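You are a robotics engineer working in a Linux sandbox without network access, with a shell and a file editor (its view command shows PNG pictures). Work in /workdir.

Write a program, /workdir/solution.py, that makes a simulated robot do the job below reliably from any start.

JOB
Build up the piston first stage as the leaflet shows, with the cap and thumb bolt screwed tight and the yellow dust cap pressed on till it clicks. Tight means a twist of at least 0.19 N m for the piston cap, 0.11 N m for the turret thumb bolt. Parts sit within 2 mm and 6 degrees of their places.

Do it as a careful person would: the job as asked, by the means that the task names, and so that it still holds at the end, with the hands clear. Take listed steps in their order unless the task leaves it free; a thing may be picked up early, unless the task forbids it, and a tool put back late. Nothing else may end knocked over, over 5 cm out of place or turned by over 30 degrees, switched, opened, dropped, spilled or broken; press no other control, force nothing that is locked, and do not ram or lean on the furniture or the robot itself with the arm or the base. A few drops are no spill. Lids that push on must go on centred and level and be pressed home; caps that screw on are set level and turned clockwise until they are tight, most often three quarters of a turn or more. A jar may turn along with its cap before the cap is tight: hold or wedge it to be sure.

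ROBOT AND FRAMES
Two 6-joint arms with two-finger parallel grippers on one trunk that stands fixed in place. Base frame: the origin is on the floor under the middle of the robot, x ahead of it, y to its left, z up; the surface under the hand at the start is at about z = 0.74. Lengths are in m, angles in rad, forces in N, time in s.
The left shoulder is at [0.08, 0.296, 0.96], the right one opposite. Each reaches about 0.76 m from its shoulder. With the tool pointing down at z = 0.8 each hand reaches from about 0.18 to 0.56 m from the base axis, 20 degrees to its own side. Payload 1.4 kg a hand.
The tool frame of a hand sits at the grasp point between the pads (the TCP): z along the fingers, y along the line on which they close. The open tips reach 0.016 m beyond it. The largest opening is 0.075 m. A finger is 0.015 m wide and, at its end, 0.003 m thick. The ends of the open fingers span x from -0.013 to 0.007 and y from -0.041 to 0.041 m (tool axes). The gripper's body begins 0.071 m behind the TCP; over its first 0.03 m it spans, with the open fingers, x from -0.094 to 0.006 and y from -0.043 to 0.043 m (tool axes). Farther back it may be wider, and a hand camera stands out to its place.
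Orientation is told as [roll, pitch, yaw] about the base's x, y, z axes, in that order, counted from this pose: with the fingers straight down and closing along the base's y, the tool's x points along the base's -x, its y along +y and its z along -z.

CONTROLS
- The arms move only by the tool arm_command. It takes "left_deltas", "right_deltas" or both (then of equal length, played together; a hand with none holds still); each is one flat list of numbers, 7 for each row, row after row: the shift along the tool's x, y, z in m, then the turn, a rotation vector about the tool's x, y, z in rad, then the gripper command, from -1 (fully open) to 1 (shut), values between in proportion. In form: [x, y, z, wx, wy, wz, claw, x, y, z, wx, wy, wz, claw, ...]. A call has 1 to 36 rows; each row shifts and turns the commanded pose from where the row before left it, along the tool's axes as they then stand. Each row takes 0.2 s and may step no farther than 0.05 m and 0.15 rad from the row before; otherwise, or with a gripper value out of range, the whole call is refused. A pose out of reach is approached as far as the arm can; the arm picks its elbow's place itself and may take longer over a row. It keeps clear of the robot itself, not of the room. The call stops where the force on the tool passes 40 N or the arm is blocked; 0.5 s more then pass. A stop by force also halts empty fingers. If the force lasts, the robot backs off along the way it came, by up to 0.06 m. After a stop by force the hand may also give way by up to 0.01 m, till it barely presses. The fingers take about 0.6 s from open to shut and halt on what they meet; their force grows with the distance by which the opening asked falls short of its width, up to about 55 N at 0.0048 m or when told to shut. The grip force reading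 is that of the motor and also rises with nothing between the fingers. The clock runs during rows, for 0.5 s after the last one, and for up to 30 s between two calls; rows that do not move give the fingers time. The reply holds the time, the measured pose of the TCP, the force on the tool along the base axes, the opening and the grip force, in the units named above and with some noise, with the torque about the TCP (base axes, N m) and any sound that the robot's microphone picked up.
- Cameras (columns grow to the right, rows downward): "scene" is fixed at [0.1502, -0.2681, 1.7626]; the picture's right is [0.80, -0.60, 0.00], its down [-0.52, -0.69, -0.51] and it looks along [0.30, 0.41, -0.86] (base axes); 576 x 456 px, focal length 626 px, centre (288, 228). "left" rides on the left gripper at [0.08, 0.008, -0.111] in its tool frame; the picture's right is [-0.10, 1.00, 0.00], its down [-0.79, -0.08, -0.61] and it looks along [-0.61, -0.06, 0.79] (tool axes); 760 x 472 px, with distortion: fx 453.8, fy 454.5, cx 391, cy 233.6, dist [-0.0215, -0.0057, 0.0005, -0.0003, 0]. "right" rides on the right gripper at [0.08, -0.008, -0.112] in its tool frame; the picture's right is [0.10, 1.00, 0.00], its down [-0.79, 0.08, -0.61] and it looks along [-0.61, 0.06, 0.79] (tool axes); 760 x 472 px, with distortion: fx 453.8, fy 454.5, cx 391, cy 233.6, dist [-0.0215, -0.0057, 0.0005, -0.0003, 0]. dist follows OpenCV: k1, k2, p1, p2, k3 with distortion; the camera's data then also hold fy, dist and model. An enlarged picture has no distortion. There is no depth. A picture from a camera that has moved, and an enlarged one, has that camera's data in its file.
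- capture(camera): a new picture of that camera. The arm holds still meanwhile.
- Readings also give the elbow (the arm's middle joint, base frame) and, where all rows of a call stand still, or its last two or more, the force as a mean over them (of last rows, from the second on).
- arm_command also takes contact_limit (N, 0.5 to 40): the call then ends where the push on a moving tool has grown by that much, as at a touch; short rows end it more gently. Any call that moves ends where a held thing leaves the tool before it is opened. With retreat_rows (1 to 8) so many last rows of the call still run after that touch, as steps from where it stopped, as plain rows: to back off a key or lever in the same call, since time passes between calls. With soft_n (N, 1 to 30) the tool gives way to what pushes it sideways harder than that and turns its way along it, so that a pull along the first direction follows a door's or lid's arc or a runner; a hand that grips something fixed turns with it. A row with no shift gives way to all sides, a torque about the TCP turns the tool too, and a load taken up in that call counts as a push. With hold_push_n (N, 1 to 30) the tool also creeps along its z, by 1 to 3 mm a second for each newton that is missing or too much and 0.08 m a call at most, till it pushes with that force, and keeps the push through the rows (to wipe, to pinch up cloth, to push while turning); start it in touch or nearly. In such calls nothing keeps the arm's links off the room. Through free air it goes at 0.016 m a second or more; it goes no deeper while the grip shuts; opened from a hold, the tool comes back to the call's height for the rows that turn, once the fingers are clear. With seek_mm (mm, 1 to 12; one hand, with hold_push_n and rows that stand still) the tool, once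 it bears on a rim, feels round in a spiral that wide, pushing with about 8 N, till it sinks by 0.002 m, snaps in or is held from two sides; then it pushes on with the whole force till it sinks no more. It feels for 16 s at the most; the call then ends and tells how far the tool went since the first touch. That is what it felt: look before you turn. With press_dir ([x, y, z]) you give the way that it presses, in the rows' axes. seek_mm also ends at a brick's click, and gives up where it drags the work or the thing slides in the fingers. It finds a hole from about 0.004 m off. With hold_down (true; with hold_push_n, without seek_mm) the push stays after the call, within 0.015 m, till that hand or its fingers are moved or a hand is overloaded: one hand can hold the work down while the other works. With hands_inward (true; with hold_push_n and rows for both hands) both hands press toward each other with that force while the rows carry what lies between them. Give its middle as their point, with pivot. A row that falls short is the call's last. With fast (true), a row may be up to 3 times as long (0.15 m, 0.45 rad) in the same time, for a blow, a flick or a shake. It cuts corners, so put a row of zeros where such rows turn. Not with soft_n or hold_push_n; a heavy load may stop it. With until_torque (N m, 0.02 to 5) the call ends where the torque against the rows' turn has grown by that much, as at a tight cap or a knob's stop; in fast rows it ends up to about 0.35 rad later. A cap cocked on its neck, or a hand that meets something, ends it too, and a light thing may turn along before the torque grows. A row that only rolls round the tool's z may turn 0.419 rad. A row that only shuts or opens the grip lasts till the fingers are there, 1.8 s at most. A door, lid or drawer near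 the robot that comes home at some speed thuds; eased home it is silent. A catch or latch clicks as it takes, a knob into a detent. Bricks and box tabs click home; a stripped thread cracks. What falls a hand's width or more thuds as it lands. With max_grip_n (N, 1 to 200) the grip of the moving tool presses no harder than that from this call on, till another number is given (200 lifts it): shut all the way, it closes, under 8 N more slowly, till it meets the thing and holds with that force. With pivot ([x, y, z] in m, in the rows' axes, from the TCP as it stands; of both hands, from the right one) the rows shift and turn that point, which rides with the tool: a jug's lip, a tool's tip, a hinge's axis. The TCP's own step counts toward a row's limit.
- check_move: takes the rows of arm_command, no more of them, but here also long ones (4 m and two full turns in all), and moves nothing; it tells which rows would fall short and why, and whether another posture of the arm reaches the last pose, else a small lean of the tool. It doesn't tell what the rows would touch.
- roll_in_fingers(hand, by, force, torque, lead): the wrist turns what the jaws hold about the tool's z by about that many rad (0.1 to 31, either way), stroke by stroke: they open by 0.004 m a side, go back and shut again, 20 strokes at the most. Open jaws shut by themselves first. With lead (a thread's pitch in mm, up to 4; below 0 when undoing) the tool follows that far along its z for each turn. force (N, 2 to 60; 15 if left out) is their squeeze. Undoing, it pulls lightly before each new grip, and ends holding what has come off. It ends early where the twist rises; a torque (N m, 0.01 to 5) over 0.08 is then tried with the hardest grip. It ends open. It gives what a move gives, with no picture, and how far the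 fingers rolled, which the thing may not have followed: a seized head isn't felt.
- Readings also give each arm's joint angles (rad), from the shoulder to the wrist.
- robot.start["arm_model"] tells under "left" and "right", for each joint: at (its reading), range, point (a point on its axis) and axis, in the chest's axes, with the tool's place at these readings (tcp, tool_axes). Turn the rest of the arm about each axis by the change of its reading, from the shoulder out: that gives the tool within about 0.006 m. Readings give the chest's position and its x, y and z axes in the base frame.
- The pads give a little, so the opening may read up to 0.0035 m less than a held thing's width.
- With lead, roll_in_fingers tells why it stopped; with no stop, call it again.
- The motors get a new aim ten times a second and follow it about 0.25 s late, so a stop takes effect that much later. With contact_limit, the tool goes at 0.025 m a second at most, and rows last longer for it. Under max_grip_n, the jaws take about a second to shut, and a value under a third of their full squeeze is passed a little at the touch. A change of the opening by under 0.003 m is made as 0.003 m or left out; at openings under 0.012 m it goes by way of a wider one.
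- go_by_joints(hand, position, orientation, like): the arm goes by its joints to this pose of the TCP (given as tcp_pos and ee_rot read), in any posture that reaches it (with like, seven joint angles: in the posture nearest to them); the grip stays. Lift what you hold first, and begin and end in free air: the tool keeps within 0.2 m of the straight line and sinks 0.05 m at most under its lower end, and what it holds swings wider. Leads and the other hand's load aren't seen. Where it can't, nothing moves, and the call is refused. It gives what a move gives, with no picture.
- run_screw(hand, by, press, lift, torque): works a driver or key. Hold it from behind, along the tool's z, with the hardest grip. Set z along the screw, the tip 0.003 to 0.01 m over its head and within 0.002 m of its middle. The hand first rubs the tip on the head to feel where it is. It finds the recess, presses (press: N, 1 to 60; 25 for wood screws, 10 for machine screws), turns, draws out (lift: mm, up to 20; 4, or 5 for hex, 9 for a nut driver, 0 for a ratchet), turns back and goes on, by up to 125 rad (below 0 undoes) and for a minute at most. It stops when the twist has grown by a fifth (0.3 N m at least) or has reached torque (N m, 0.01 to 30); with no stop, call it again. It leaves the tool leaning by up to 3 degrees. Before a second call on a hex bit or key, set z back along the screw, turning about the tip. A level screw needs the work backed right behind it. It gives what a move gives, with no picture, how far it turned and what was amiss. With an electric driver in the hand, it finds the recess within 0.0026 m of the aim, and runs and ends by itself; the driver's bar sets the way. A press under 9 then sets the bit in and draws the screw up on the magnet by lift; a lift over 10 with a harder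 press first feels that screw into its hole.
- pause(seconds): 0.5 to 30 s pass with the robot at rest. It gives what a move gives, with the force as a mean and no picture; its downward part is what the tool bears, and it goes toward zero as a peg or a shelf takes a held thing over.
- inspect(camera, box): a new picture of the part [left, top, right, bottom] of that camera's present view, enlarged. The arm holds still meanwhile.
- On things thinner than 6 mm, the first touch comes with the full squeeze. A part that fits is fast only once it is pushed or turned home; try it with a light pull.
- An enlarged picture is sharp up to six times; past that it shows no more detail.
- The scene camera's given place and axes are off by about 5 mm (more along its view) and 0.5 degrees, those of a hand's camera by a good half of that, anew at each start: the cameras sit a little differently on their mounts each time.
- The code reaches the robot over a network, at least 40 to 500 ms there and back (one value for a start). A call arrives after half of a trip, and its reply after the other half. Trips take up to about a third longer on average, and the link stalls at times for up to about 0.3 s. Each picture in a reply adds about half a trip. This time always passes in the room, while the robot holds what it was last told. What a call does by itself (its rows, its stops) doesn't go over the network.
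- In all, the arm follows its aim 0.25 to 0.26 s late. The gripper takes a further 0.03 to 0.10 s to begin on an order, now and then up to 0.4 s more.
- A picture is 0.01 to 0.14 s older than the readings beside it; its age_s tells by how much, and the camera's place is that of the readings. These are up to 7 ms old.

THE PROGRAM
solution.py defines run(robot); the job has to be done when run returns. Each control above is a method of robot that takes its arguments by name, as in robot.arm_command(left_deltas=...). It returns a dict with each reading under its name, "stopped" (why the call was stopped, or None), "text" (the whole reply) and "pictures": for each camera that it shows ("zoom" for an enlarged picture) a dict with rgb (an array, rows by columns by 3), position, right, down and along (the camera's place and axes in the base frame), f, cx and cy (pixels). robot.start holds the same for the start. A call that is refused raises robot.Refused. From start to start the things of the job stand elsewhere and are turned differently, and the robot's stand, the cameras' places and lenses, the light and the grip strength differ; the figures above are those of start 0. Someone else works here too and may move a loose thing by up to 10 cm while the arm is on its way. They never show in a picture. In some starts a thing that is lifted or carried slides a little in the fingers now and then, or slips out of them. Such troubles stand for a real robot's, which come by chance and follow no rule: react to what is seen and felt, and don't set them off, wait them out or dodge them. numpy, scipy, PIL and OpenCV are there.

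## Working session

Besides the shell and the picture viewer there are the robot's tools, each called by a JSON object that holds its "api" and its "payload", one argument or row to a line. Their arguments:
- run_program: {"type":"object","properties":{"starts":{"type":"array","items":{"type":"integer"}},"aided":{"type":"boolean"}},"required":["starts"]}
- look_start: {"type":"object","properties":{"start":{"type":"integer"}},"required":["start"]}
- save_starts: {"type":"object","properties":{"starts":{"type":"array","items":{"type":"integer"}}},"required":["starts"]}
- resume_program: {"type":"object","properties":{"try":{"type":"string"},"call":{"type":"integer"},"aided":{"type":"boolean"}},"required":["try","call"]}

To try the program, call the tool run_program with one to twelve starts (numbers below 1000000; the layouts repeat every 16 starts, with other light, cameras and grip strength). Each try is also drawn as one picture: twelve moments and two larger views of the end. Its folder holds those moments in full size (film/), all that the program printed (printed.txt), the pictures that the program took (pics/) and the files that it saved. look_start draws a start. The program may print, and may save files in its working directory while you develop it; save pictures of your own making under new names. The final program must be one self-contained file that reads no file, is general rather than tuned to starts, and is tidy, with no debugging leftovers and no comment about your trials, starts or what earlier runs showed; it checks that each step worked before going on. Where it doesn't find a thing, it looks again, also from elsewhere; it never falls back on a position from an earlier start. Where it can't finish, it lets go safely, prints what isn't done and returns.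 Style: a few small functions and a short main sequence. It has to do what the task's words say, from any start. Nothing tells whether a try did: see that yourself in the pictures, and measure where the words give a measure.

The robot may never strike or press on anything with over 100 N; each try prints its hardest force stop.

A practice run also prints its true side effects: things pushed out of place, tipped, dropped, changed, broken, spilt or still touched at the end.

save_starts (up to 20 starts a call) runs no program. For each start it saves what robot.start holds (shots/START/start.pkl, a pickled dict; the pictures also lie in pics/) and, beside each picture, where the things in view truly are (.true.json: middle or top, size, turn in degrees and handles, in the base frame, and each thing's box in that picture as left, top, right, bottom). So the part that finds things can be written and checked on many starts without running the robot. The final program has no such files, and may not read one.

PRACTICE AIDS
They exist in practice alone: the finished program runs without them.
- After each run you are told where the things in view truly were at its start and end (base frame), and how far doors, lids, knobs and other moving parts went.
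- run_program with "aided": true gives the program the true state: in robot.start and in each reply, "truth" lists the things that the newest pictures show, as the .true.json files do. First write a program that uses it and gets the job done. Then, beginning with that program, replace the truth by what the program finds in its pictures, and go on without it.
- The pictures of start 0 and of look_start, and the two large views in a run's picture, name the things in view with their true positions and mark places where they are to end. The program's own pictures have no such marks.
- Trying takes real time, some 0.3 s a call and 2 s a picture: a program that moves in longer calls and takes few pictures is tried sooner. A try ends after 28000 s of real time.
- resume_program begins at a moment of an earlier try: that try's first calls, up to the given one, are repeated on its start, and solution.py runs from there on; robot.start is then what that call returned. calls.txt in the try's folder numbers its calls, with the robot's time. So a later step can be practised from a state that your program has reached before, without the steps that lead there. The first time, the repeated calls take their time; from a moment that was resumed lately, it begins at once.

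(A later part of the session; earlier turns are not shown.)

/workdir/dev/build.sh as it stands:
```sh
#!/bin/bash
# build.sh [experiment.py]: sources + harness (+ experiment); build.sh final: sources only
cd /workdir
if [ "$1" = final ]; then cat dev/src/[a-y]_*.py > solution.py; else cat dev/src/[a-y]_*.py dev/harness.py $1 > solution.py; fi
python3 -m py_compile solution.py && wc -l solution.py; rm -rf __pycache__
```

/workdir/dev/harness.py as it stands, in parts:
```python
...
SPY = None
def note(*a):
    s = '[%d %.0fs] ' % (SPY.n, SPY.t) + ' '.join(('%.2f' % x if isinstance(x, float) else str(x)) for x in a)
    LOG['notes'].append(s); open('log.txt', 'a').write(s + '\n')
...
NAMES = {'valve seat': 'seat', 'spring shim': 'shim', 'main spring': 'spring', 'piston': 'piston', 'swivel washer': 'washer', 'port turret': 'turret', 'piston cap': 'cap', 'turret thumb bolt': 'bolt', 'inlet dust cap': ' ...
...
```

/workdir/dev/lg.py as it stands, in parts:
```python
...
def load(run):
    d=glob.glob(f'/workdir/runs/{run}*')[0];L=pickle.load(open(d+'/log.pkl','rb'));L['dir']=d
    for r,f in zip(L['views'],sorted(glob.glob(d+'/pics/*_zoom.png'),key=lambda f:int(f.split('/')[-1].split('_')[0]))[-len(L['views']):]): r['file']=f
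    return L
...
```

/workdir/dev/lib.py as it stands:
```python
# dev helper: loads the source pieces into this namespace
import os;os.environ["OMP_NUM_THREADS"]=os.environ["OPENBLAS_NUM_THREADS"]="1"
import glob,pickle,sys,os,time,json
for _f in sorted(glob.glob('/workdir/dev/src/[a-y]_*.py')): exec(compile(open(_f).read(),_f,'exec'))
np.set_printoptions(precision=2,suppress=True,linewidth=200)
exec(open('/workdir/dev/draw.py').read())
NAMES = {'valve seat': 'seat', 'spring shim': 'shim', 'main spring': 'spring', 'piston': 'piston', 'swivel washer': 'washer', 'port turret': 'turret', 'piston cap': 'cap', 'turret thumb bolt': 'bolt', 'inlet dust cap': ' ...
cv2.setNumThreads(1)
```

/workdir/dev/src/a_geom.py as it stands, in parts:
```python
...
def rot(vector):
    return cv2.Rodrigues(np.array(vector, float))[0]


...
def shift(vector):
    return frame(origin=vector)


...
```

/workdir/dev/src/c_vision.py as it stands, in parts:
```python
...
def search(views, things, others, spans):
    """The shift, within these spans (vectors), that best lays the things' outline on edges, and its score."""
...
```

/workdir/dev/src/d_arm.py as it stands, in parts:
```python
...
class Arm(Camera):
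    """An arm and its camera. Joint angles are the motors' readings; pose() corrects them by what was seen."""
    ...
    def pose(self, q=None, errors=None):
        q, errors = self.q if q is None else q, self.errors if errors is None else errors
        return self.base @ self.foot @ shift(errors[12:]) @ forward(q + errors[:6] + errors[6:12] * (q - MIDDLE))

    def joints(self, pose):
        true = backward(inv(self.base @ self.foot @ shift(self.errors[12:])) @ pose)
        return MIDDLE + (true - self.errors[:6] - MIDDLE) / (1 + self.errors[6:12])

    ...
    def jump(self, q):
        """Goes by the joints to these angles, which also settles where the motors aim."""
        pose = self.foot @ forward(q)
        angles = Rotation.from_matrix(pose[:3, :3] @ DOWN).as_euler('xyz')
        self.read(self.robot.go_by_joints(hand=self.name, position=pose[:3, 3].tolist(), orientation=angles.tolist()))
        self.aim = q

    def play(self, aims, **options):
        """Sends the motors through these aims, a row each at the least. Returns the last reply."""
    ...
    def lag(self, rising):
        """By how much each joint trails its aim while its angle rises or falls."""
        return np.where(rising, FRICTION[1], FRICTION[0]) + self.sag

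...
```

```bash
cd /workdir
cat > dev/e7.py <<'E'
START = int(os.getcwd().split('start')[-1])
def experiment(robot):
    arm = Arm(robot, 'left', 1); I = lambda v: np.round(v * 1000).astype(int)
    for q in (np.array([-0.6, 0.75, 1.15, 0.85, 0.1, 0.3]), np.array([-0.2, 0.2, 1.9, 0.9, -0.2, 0.3])):
        arm.jump(q); goal = arm.pose(q); way = -Z
        back = arm.joints(shift(-0.008 * way) @ goal) - q; rising = back < -0.001
        back += np.where(rising, -1, 1) * [0.006, 0.008, 0.008, 0.008, 0.012, 0.012]
        start, end = q + back + arm.lag(~rising), q + arm.lag(rising)
        def off(): return rot(-q[0] * Z) @ (arm.pose() - goal)[:3, 3] * 1000
        def trial(tag, f, n=9):
            t = SPY.t; E = []
            for _ in range(n): f(); E.append(off())
            E = np.array(E); note(tag, 'z0 %.2f' % goal[2, 3], 'mean', E.mean(0), 'sd', E.std(0, ddof=1), 's', (SPY.t - t) / n); return E
        to = lambda shares, **k: arm.play([start, start] + [end + s * (start - end) for s in shares], **k)
        v = START % 4
        if v == 0:
            trial('now', lambda: to((.65, .35, .12, 0))); note(trial('still', lambda: arm.play([end]), 6).T)
            trial('fast', lambda: to((0,)))
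        if v == 1:
            trial('slow', lambda: to((.7, .45, .3, .24, .18, .14, .1, .07, .04, .02, 0)), 8)
            trial('dwell', lambda: to((.65, .35, .12, 0, 0, 0, 0, 0, 0, 0)), 8)
        if v == 2:
            trial('joints', lambda: (arm.jump(start), arm.jump(end)), 8)
            note(trial('rejump', lambda: arm.jump(end), 4).T)
            trial('limit', lambda: to((.65, .35, .12, 0), contact_limit=25), 6)
        if v == 3:
            for step in (0.0005, 0.0015):
                to((.65, .35, .12, 0)); slope = arm.joints(shift(step * way) @ goal) - q
                note(trial('nudge', lambda: arm.play([arm.aim + slope]), 12).T)
            to((.65, .35, .12, 0)); note(off())
            note(trial('swing', lambda: arm.play([arm.aim + np.sign(end - start) * [.001, 0, 0, 0, 0, 0]]), 10).T)
E
dev/build.sh dev/e7.py
```

```text
1192 solution.py
```

{"api": "run_program", "payload": {
  "starts": [0,1],
  "aided": true
}}

```text
start 0: the program ran to its end; ended at 69 s after 50 calls; force stops 0; side effects: none; picture: runs/018_start0/film.png
truly, at the start (base frame, m): valve seat middle [0.357, 0.113, 0.748], turned 148.0 degrees; spring shim middle [0.435, 0.26, 0.761], turned -90.0 degrees; main spring middle [0.624, 0.32, 0.765], turned 59.0 degrees; piston middle [0.446, 0.173, 0.773], turned 70.0 degrees; swivel washer middle [0.43, -0.055, 0.761], turned -90.0 degrees; port turret middle [0.39, 0.049, 0.762], turned -77.0 degrees; piston cap middle [0.45, 0.341, 0.772], turned 9.0 degrees; turret thumb bolt middle [0.633, 0.242, 0.763], turned -47.0 degrees; inlet dust cap middle [0.61, -0.133, 0.761], turned 71.0 degrees; first stage body middle [0.53, 0.07, 0.794], turned -90.0 degrees; first stage job board middle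 [0.505, 0.07, 0.755], turned -90.0 degrees; red hose middle [0.652, -0.473, 0.744]; blue hose middle [0.652, -0.355, 0.744]
truly, at the end (base frame, m): valve seat middle [0.357, 0.113, 0.748], turned 148.0 degrees; spring shim middle [0.435, 0.26, 0.761], turned -90.0 degrees; main spring middle [0.624, 0.32, 0.765], turned 59.0 degrees; piston middle [0.446, 0.173, 0.773], turned 70.0 degrees; swivel washer middle [0.43, -0.055, 0.761], turned -90.0 degrees; port turret middle [0.39, 0.049, 0.762], turned -77.0 degrees; piston cap middle [0.45, 0.341, 0.772], turned 9.0 degrees; turret thumb bolt middle [0.633, 0.242, 0.763], turned -47.0 degrees; inlet dust cap middle [0.61, -0.133, 0.761], turned 71.0 degrees; first stage job board middle [0.505, 0.07, 0.755], turned -90.0 degrees; first stage body middle [0.53, 0.07, 0.794], turned -90.0 degrees; red hose middle [0.652, -0.473, 0.744]; blue hose middle [0.652, -0.355, 0.744]

start 1: the program ran to its end; ended at 104 s after 34 calls; force stops 0; side effects: none; picture: runs/018_start1/film.png
truly, at the start (base frame, m): valve seat middle [0.373, 0.092, 0.759], turned -152.0 degrees; spring shim middle [0.285, 0.11, 0.761], turned -90.0 degrees; main spring middle [0.305, 0.046, 0.765], turned -167.0 degrees; piston middle [0.223, -0.199, 0.773], turned -169.0 degrees; swivel washer middle [0.28, -0.205, 0.761], turned -90.0 degrees; port turret middle [0.471, -0.305, 0.762], turned 177.0 degrees; piston cap middle [0.217, 0.06, 0.772], turned 123.0 degrees; turret thumb bolt middle [0.45, -0.353, 0.763], turned 100.0 degrees; inlet dust cap middle [0.255, -0.095, 0.761], turned -47.0 degrees; first stage body middle [0.38, -0.08, 0.794], turned -90.0 degrees; first stage job board middle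 [0.355, -0.08, 0.755], turned -90.0 degrees; first stage leaflet middle [0.632, -0.097, 0.873], turned -94.0 degrees; blue hose middle [0.502, -0.505, 0.744]; blue hose plug middle [0.607, -0.473, 0.747], turned -90.0 degrees
truly, at the end (base frame, m): valve seat middle [0.373, 0.092, 0.759], turned -152.0 degrees; spring shim middle [0.285, 0.11, 0.761], turned -90.0 degrees; main spring middle [0.305, 0.046, 0.765], turned -167.0 degrees; piston middle [0.223, -0.199, 0.773], turned -169.0 degrees; swivel washer middle [0.28, -0.205, 0.761], turned -90.0 degrees; port turret middle [0.471, -0.305, 0.762], turned 177.0 degrees; piston cap middle [0.217, 0.06, 0.772], turned 123.0 degrees; turret thumb bolt middle [0.45, -0.353, 0.763], turned 100.0 degrees; inlet dust cap middle [0.255, -0.095, 0.761], turned -47.0 degrees; first stage body middle [0.38, -0.08, 0.794], turned -90.0 degrees; first stage job board middle [0.355, -0.08, 0.755], turned -90.0 degrees; first stage leaflet middle [0.632, -0.097, 0.873], turned -94.0 degrees; blue hose middle [0.502, -0.505, 0.744]; blue hose plug middle [0.607, -0.473, 0.747], turned -90.0 degrees
```

{"api": "run_program", "payload": {
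  "starts": [2,3],
  "aided": true
}}

```text
start 2: the program ran to its end; ended at 77 s after 54 calls; force stops 0; side effects: none; picture: runs/019_start2/film.png
truly, at the start (base frame, m): valve seat middle [0.539, 0.128, 0.759], turned 127.0 degrees; spring shim middle [0.335, 0.16, 0.761], turned -90.0 degrees; main spring middle [0.31, -0.056, 0.765], turned -171.0 degrees; piston middle [0.356, 0.339, 0.762], turned 124.0 degrees; swivel washer middle [0.33, -0.155, 0.761], turned -90.0 degrees; port turret middle [0.368, -0.274, 0.762], turned 174.0 degrees; piston cap middle [0.4, 0.198, 0.772], turned 25.0 degrees; turret thumb bolt middle [0.426, -0.211, 0.763], turned -106.0 degrees; inlet dust cap middle [0.482, -0.15, 0.761], turned -59.0 degrees; first stage body middle [0.43, -0.03, 0.794], turned -90.0 degrees; first stage job board middle [0.405, -0.03, 0.755], turned -90.0 degrees; first stage leaflet middle [0.673, 0.021, 0.873], turned -89.0 degrees
truly, at the end (base frame, m): valve seat middle [0.539, 0.128, 0.759], turned 127.0 degrees; spring shim middle [0.335, 0.16, 0.761], turned -90.0 degrees; main spring middle [0.31, -0.056, 0.765], turned -171.0 degrees; piston middle [0.356, 0.339, 0.762], turned 124.0 degrees; swivel washer middle [0.33, -0.155, 0.761], turned -90.0 degrees; port turret middle [0.368, -0.274, 0.762], turned 174.0 degrees; piston cap middle [0.4, 0.198, 0.772], turned 25.0 degrees; turret thumb bolt middle [0.426, -0.211, 0.763], turned -106.0 degrees; inlet dust cap middle [0.482, -0.15, 0.761], turned -59.0 degrees; first stage body middle [0.43, -0.03, 0.794], turned -90.0 degrees; first stage job board middle [0.405, -0.03, 0.755], turned -90.0 degrees; first stage leaflet middle [0.673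, 0.021, 0.873], turned -89.0 degrees

start 3: the program ran to its end; ended at 79 s after 76 calls; force stops 0; side effects: none; picture: runs/019_start3/film.png
truly, at the start (base frame, m): valve seat middle [0.642, 0.141, 0.759], turned -149.0 degrees; spring shim middle [0.435, 0.21, 0.761], turned -90.0 degrees; main spring middle [0.336, 0.091, 0.753], turned -84.0 degrees; piston middle [0.417, 0.089, 0.773], turned -7.0 degrees; swivel washer middle [0.43, -0.105, 0.761], turned -90.0 degrees; port turret middle [0.417, -0.24, 0.762], turned -36.0 degrees; piston cap middle [0.622, 0.048, 0.772], turned 178.0 degrees; turret thumb bolt middle [0.505, 0.208, 0.763], turned 110.0 degrees; inlet dust cap middle [0.418, -0.059, 0.761], turned -82.0 degrees; first stage body middle [0.53, 0.02, 0.794], turned -90.0 degrees; first stage job board middle [0.505, 0.02, 0.755], turned -90.0 degrees
truly, at the end (base frame, m): valve seat middle [0.642, 0.141, 0.759], turned -149.0 degrees; spring shim middle [0.435, 0.21, 0.761], turned -90.0 degrees; main spring middle [0.336, 0.091, 0.753], turned -84.0 degrees; piston middle [0.417, 0.089, 0.773], turned -7.0 degrees; swivel washer middle [0.43, -0.105, 0.761], turned -90.0 degrees; port turret middle [0.417, -0.24, 0.762], turned -36.0 degrees; piston cap middle [0.622, 0.048, 0.772], turned 178.0 degrees; turret thumb bolt middle [0.505, 0.208, 0.763], turned 110.0 degrees; inlet dust cap middle [0.418, -0.059, 0.761], turned -82.0 degrees; first stage job board middle [0.505, 0.02, 0.755], turned -90.0 degrees; first stage body middle [0.53, 0.02, 0.794], turned -90.0 degrees
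```

```bash
cd /workdir; ls -l --time-style=full-iso runs/01[89]*/solution.py runs/01[89]*/log.pkl | cut -c30-; cat runs/01[89]*/log.txt
```

```text
81 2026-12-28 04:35:59.076180471 +0000 runs/018_start0/log.pkl
05 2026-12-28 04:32:46.279702523 +0000 runs/018_start0/solution.py
40 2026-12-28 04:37:39.584132130 +0000 runs/018_start1/log.pkl
05 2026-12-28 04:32:46.671871019 +0000 runs/018_start1/solution.py
64 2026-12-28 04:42:24.435246862 +0000 runs/019_start2/log.pkl
05 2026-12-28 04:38:47.959634305 +0000 runs/019_start2/solution.py
88 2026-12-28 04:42:17.654462456 +0000 runs/019_start3/log.pkl
05 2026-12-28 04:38:48.310609664 +0000 runs/019_start3/solution.py
[10 18s] now z0 0.89 mean [-0.54 -0.05 -0.33] sd [0.38 0.56 1.04] s 1.86
[16 23s] still z0 0.89 mean [-0.32  0.83 -1.05] sd [0.06 0.13 0.14] s 0.85
[16 23s] [[-0.25 -0.28 -0.28 -0.36 -0.39 -0.39]
 [ 1.02  0.88  0.88  0.83  0.69  0.69]
 [-0.85 -0.95 -1.05 -1.05 -1.15 -1.25]]
[25 34s] fast z0 0.89 mean [ 0.78 -1.08  0.78] sd [0.7  0.38 1.55] s 1.27
[35 52s] now z0 0.91 mean [-1.54 -0.07 -2.61] sd [0.33 0.42 0.6 ] s 1.86
[41 58s] still z0 0.91 mean [-2.    0.48 -2.45] sd [0.07 0.06 0.09] s 0.85
[41 58s] [[-1.94 -1.94 -1.94 -2.04 -2.02 -2.12]
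 [ 0.53  0.53  0.53  0.51  0.41  0.39]
 [-2.35 -2.35 -2.45 -2.45 -2.55 -2.55]]
[50 69s] fast z0 0.91 mean [-0.49  0.21 -1.31] sd [0.58 0.54 0.42] s 1.26
[50 69s] real 191.80 cpu 0.67
[9 27s] slow z0 0.89 mean [-1.8  -0.81 -2.64] sd [0.64 0.46 1.24] s 3.27
[17 52s] dwell z0 0.89 mean [-1.8  -1.2  -2.15] sd [1.01 0.65 1.5 ] s 3.06
[26 80s] slow z0 0.91 mean [-2.   -0.29 -2.47] sd [0.35 0.46 0.25] s 3.29
[34 104s] dwell z0 0.91 mean [-2.3  -0.63 -2.33] sd [1.03 0.69 0.48] s 3.06
[34 104s] real 291.97 cpu 0.70
[17 14s] joints z0 0.89 mean [0.57 0.63 0.06] sd [0.58 0.36 2.16] s 1.65
[21 17s] rejump z0 0.89 mean [ 0.86  0.33 -0.7 ] sd [0.08 0.05 0.13] s 0.77
[21 17s] [[ 0.92  0.92  0.84  0.76]
 [ 0.37  0.37  0.32  0.26]
 [-0.55 -0.65 -0.75 -0.85]]
[27 41s] limit z0 0.89 mean [-1.34 -0.1  -1.25] sd [0.33 0.23 0.96] s 3.92
[44 55s] joints z0 0.91 mean [-0.28 -0.55 -0.95] sd [0.45 0.3  0.66] s 1.62
[48 58s] rejump z0 0.91 mean [ 0.08 -0.8  -0.7 ] sd [0.09 0.02 0.06] s 0.77
[48 58s] [[ 0.16  0.16  0.06 -0.04]
 [-0.78 -0.78 -0.8  -0.82]
 [-0.65 -0.65 -0.75 -0.75]]
[54 77s] limit z0 0.91 mean [-1.69 -0.21 -2.47] sd [0.23 0.6  0.83] s 3.17
[54 77s] real 215.39 cpu 0.67
[14 14s] nudge z0 0.89 mean [-2.05 -0.98 -5.54] sd [0.54 0.22 2.45] s 0.93
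[14 14s] [[-1.34 -1.62 -1.34 -2.09 -2.09 -1.64 -2.81 -2.81 -2.75 -2.25 -2.19 -1.72]
 [-0.57 -0.88 -0.93 -0.72 -0.72 -1.02 -1.09 -1.09 -1.17 -1.19 -1.27 -1.07]
 [-1.55 -2.35 -2.35 -4.55 -4.65 -5.05 -7.35 -7.45 -7.45 -7.65 -7.85 -8.25]]
[27 28s] nudge z0 0.89 mean [ -1.53  -1.41 -10.19] sd [0.37 0.16 5.48] s 0.93
[27 28s] [[ -1.09  -0.94  -1.47  -1.3   -1.69  -1.53  -1.44  -1.11  -2.    -2.08  -1.94  -1.75]
 [ -1.12  -1.51  -1.63  -1.51  -1.3   -1.18  -1.49  -1.26  -1.38  -1.44  -1.47  -1.57]
 [ -3.05  -3.45  -4.55  -5.55  -7.15  -9.35 -10.85 -12.15 -14.95 -16.05 -16.95 -18.15]]
[28 30s] [-1.87 -0.69 -4.25]
[38 39s] swing z0 0.89 mean [-1.81 -3.36 -4.85] sd [0.17 1.53 0.46] s 0.93
[38 39s] [[-1.72 -1.75 -1.96 -1.95 -2.06 -2.   -1.57 -1.68 -1.68 -1.7 ]
 [-1.07 -1.21 -2.33 -2.69 -3.24 -3.69 -4.48 -4.68 -4.68 -5.54]
 [-4.05 -4.15 -4.55 -4.75 -5.25 -5.25 -5.05 -5.05 -5.15 -5.25]]
[52 54s] nudge z0 0.91 mean [-1.83 -1.03 -5.35] sd [0.39 0.2  1.67] s 0.93
[52 54s] [[-2.35 -2.47 -2.   -2.1  -1.78 -1.67 -1.61 -1.59 -1.49 -1.29 -1.39 -2.25]
 [-0.99 -0.91 -0.71 -0.73 -1.28 -0.85 -1.14 -1.24 -1.22 -1.18 -1.2  -0.97]
 [-3.45 -3.45 -3.85 -3.85 -4.75 -4.95 -5.25 -5.65 -6.05 -7.05 -7.15 -8.75]]
[65 67s] nudge z0 0.91 mean [ -2.29  -0.81 -11.33] sd [0.63 0.15 5.31] s 0.94
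[65 67s] [[ -1.39  -1.35  -1.73  -1.57  -2.18  -2.75  -2.71  -2.57  -2.78  -2.55  -3.27  -2.69]
 [ -0.69  -0.89  -0.55  -0.83  -0.85  -0.56  -0.75  -0.93  -0.87  -1.03  -0.97  -0.85]
 [ -3.25  -4.55  -6.55  -7.45  -8.95 -10.55 -12.05 -13.25 -15.75 -16.65 -17.85 -19.05]]
[66 69s] [-2.31 -0.67 -2.35]
[76 78s] swing z0 0.91 mean [-2.78 -1.97 -3.74] sd [0.25 1.08 0.46] s 0.94
[76 78s] [[-2.33 -2.61 -2.61 -2.66 -2.72 -2.8  -2.92 -3.03 -2.86 -3.21]
 [-0.57 -1.24 -1.24 -1.46 -1.67 -1.79 -1.71 -2.65 -3.03 -4.32]
 [-2.45 -3.85 -3.85 -3.85 -3.95 -3.95 -3.75 -4.05 -3.75 -3.95]]
[76 78s] real 208.40 cpu 0.67
```

```bash
cd /workdir/dev
cat > t11.py <<'E'
from lg import *
for d in sorted(glob.glob('../runs/01[2-7]_start*')):
    L=load(d.split('/')[2]);last={k:(np.array(v['centre']),0) for k,v in L['truth0'].items()};tcp={};gap={};t=0;held={}
    for c in L['calls']:
        r=c['reply'];t=r.get('time_s',t)
        for n in ('left','right'):
            if n+'_tcp_pos' in r: tcp[n]=np.array(r[n+'_tcp_pos']);gap[n]=r[n+'_finger_force']
        if r.get('stopped') and 'left the tool' in r['stopped'] and d[-2:] not in ('37','45'): print(d[8:],c['n'],'LEFT THE TOOL')
        for x in r.get('truth') or []:
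            k=x['name'];p=np.array(x['centre'])
            if k in NAMES and k in last and tcp:
                near=min(norm(p-q) for q in tcp.values());was=last[k][1]
                if norm(p-last[k][0])>.016 and near>.05 and was>.05 or (was==0 and norm(p-last[k][0])>.016): print(d[8:],c['n'],'%.0fs'%t,NAMES[k],np.round((p-last[k][0])*1000),'hand %.0f mm away'%(near*1000),[s[:60] for s in L['notes'] if 'plan' in s and int(s[1:].split()[0])<=c['n']][-1:])
            if tcp: last[k]=(p,min(norm(p-q) for q in tcp.values()))
E
python3 t11.py; cd ..; python3 - <<'E'
import glob,re,collections
import numpy as np
R=collections.defaultdict(list)
ENT=dict(seat=86,shim=86,spring=86,piston=86,cap=119,washer=151,turret=151,bolt=151,dust=52.7)
for f in sorted(glob.glob('runs/01[2-7]*/log.txt')):
    part=None;prev=None;crept=False;loads=[]
    for l in open(f):
        m=re.search(r'plan (\w+)',l)
        if m: part=m.group(1);prev=None
        if 'creep' in l: crept=True
        m=re.search(r'watch xyz \[(.*?)\] tilt \[(.*?)\] load \[(.*?)\]',l)
        if m:
            p=np.array(m.group(1).split(),float);ld=np.array(m.group(3).split(),float)
            if prev is not None and crept and prev[2]>ENT[part]-1.5: R[part].append('%.1f%s'%(np.hypot(*prev[:2]),'' if p[2]<ENT[part]-1.6 else '!'))
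            if prev is not None and np.linalg.norm(ld-pl)>1.5: print(f[5:16],part,l[:12],'load moved',np.round(ld-pl,1))
            prev=p;pl=ld;crept=False
for k,v in R.items(): print(k,*v)
E
```

```text
015_start1 31 52s cap [-37.  28. -11.] hand 271 mm away []
015_start1 32 54s cap [ 161.  -50. -722.] hand 795 mm away []
015_start1 33 55s cap [104. -44. -18.] hand 808 mm away []
015_start1 34 56s cap [51. 10.  0.] hand 816 mm away []
015_start7 29 49s cap [-10. -29.   0.] hand 50 mm away ['[27 44s] plan cap left lean 67.50 grip 1 cost 0.49 None']
016_start17 68 101s cap [-18.   7.  -5.] hand 392 mm away ['[50 58s] plan dust right lean 52.50 grip 0 cost 2.13 (array(']
016_start17 69 102s cap [   6.   21. -677.] hand 803 mm away ['[50 58s] plan dust right lean 52.50 grip 0 cost 2.13 (array(']
016_start17 70 103s cap [ 55. 145. -69.] hand 926 mm away ['[50 58s] plan dust right lean 52.50 grip 0 cost 2.13 (array(']
016_start17 71 104s cap [ 10. 149.   0.] hand 1008 mm away ['[50 58s] plan dust right lean 52.50 grip 0 cost 2.13 (array(']
016_start17 72 109s cap [ 2. 32.  0.] hand 1008 mm away ['[50 58s] plan dust right lean 52.50 grip 0 cost 2.13 (array(']
016_start19 26 20s piston [-21. -90.   0.] hand 164 mm away []
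016_start24 107 LEFT THE TOOL
017_start33 38 67s cap [-23.  11.  -8.] hand 193 mm away ['[27 44s] plan dust right lean 52.50 grip 0 cost 2.13 (array(']
017_start33 39 68s cap [ 120.   72. -738.] hand 829 mm away ['[27 44s] plan dust right lean 52.50 grip 0 cost 2.13 (array(']
017_start33 40 76s cap [-21. -19.  -5.] hand 905 mm away ['[27 44s] plan dust right lean 52.50 grip 0 cost 2.13 (array(']
017_start43 806 LEFT THE TOOL
017_start45 376 620s body [-22.  -7.   0.] hand 71 mm away ['[225 315s] plan cap left lean 60.00 grip 1 cost 0.45 None']
012_start7/ piston [268 433s] w load moved [-1.4 -0.3  0.6]
012_start7/ cap [317 518s] w load moved [ 1.1  0.6 -1.6]
012_start7/ cap [349 569s] w load moved [ 2.3  0.3 -2.9]
012_start7/ cap [352 572s] w load moved [-1.2 -0.5  1.7]
012_start7/ cap [379 616s] w load moved [-0.9 -0.   1.3]
012_start7/ cap [382 618s] w load moved [ 1.9  0.6 -2.6]
012_start7/ cap [393 635s] w load moved [-1.5  0.   1.8]
012_start7/ cap [401 649s] w load moved [ 1.5 -0.3 -0.4]
012_start7/ cap [423 682s] w load moved [ 1.8  0.2 -2.4]
015_start3/ seat [58 94s] wat load moved [ 1.5 -0.1 -2. ]
016_start16 cap [80 110s] wa load moved [-1.1 -1.2 -0.1]
016_start17 dust [107 171s] w load moved [-0.1  0.1  2.4]
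016_start19 spring [70 96s] wat load moved [ 2.3  7.7 -0.5]
016_start19 spring [77 104s] wa load moved [-2.  -9.  -0.2]
016_start19 spring [84 114s] wa load moved [7.3 1.9 1.6]
016_start21 cap [92 153s] wa load moved [-0.  -2.8 -1. ]
016_start24 cap [79 103s] wa load moved [-2.8  1.1  1.6]
016_start24 cap [82 107s] wa load moved [ 3.3 -0.9 -2.5]
017_start35 seat [65 100s] wa load moved [ 0.7  0.5 -1.4]
017_start36 seat [62 99s] wat load moved [0.6 0.  1.6]
017_start36 seat [65 102s] wa load moved [ 1.9 -0.7 -2.4]
017_start36 seat [68 104s] wa load moved [3.  0.5 6.6]
017_start37 seat [55 82s] wat load moved [-0.2 -2.4 -0.1]
017_start37 cap [204 320s] w load moved [ 1.2 -2.  -0.7]
017_start37 cap [227 352s] w load moved [-1.6  1.4  1.1]
017_start37 cap [230 356s] w load moved [ 1.3 -1.5 -0.4]
017_start39 shim [146 214s] w load moved [-2.3 -0.2  4.1]
017_start39 shim [149 216s] w load moved [-1.5 -0.7  2.5]
017_start39 spring [206 295s] w load moved [ 0.8 -0.2  1.3]
017_start39 cap [318 474s] w load moved [-3.  -1.3  4.8]
017_start39 cap [323 478s] w load moved [ 3.4  1.4 -5.1]
017_start39 bolt [534 852s] w load moved [ 2.5 -0.6  0.2]
017_start40 seat [93 141s] wa load moved [ 1.3  0.3 -1.4]
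017_start40 seat [97 146s] wa load moved [-1.5 -0.1  1.2]
017_start40 seat [119 173s] w load moved [-2.2  0.4  3.1]
017_start40 seat [125 177s] w load moved [-4.5  0.4  6.3]
017_start43 spring [254 395s] w load moved [ 1.3 -0.1  0.8]
017_start43 piston [283 441s] w load moved [-2.3  4.1  3.1]
017_start43 piston [286 443s] w load moved [ 1.  -4.2 -1.6]
017_start43 piston [290 448s] w load moved [-2.7 -0.4  3.7]
017_start43 piston [296 456s] w load moved [ 2.3  0.1 -3.6]
017_start43 piston [306 468s] w load moved [ 1.1 -0.3 -1. ]
017_start43 cap [358 562s] w load moved [-1.1  1.8  1.1]
017_start43 cap [380 594s] w load moved [ 3.5 -1.5 -2. ]
017_start43 cap [391 612s] w load moved [-3.2  1.5  1.8]
017_start43 cap [407 628s] w load moved [ 1.3 -1.4 -0.6]
017_start43 cap [412 634s] w load moved [-1.   1.3  0.9]
017_start43 washer [566 912s] w load moved [1.  0.  3.1]
017_start43 washer [575 926s] w load moved [ 1.  -0.1 -1.7]
017_start43 washer [581 934s] w load moved [-0.9  0.   1.6]
017_start43 washer [590 943s] w load moved [ 0.9  0.1 -1.4]
017_start43 bolt [664 1053s]  load moved [0.2 0.5 1.7]
017_start43 bolt [737 1160s]  load moved [-1.6  0.1  2.3]
017_start43 bolt [754 1178s]  load moved [-1.  -0.4  1.7]
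017_start43 bolt [757 1180s]  load moved [ 1.9  0.2 -1. ]
017_start45 seat [65 90s] wat load moved [-0.5  1.6 -0.6]
017_start45 shim [95 134s] wa load moved [-1.8 -0.2  3.2]
017_start45 shim [100 138s] w load moved [ 1.8  0.3 -2.9]
017_start45 spring [159 218s] w load moved [-0.2 -0.   1.5]
017_start45 piston [212 296s] w load moved [ 1.1  0.3 -1. ]
017_start47 seat [67 110s] wa load moved [ 1.8  0.8 -2.7]
seat 0.3 0.3 0.4 0.3 0.4 0.5 0.4! 0.6! 0.4 1.5! 0.2 0.5 0.1
shim 0.1 0.3 0.4 0.4 0.5 0.2 0.3 0.2 0.4 0.3 0.1 1.0 0.1 0.5 0.1 0.5 0.2
spring 1.9! 0.7! 0.4 0.2 0.0 0.4 0.8 0.6
piston 0.1 0.3 0.2 1.0 1.0
cap 4.5! 8.1! 0.9! 0.4 0.2 0.5 0.3 2.0 4.4! 0.2 0.3
dust 0.3 1.1 0.2 0.4 0.4 0.1 1.0
washer 0.5 0.5 0.6 0.4 0.5 0.6
turret 0.1 0.3
bolt 0.9 1.2! 3.3 0.3
```

```bash
cd /workdir; ls dev dev/src; wc -l dev/src/*
```

```text
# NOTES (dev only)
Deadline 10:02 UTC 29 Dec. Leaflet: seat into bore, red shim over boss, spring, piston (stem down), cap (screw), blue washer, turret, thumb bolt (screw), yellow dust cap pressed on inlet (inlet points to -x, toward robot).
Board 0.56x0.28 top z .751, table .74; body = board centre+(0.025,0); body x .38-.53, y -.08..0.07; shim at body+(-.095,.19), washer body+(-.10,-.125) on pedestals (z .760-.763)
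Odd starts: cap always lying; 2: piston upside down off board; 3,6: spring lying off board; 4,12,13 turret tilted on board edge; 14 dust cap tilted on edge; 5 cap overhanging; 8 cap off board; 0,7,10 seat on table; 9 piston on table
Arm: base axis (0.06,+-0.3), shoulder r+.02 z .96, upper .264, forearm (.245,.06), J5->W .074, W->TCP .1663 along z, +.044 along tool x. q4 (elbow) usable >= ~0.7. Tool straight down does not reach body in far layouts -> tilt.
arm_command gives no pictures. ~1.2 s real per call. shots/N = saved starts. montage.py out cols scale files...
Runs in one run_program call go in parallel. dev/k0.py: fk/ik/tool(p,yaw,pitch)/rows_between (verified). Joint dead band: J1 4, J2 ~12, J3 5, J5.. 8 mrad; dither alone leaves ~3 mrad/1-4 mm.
Start 10: left hand stayed 115 mm above command while next to the right hand (cause not shown; maybe self-collision avoidance + command reset).
dev:
ba.py
ba2.py
ba3.py
build.sh
cal1.py
cal2.pkl
cal2.py
draw.py
e1.py
e2.py
e3.py
e4.py
e5.py
e6.py
e7.py
ed.py
fake.py
fing.py
harness.py
k0.py
k1.py
k2.py
kerr.py
lg.py
lib.py
meas.py
rp.py
src
t1.py
t10.py
t11.py
t2.py
t3.py
t4.py
t5.py
t6.py
t7.py
t8.py
t9.py
v0.py
v1.py

dev/src:
a_geom.py
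b_shapes.py
c_vision.py
d_arm.py
e_cell.py
f_plan.py
g_find.py
h_work.py
i_fasten.py
  210 dev/src/a_geom.py
   37 dev/src/b_shapes.py
  159 dev/src/c_vision.py
  195 dev/src/d_arm.py
  133 dev/src/e_cell.py
  130 dev/src/f_plan.py
   36 dev/src/g_find.py
  127 dev/src/h_work.py
   31 dev/src/i_fasten.py
 1058 total
```

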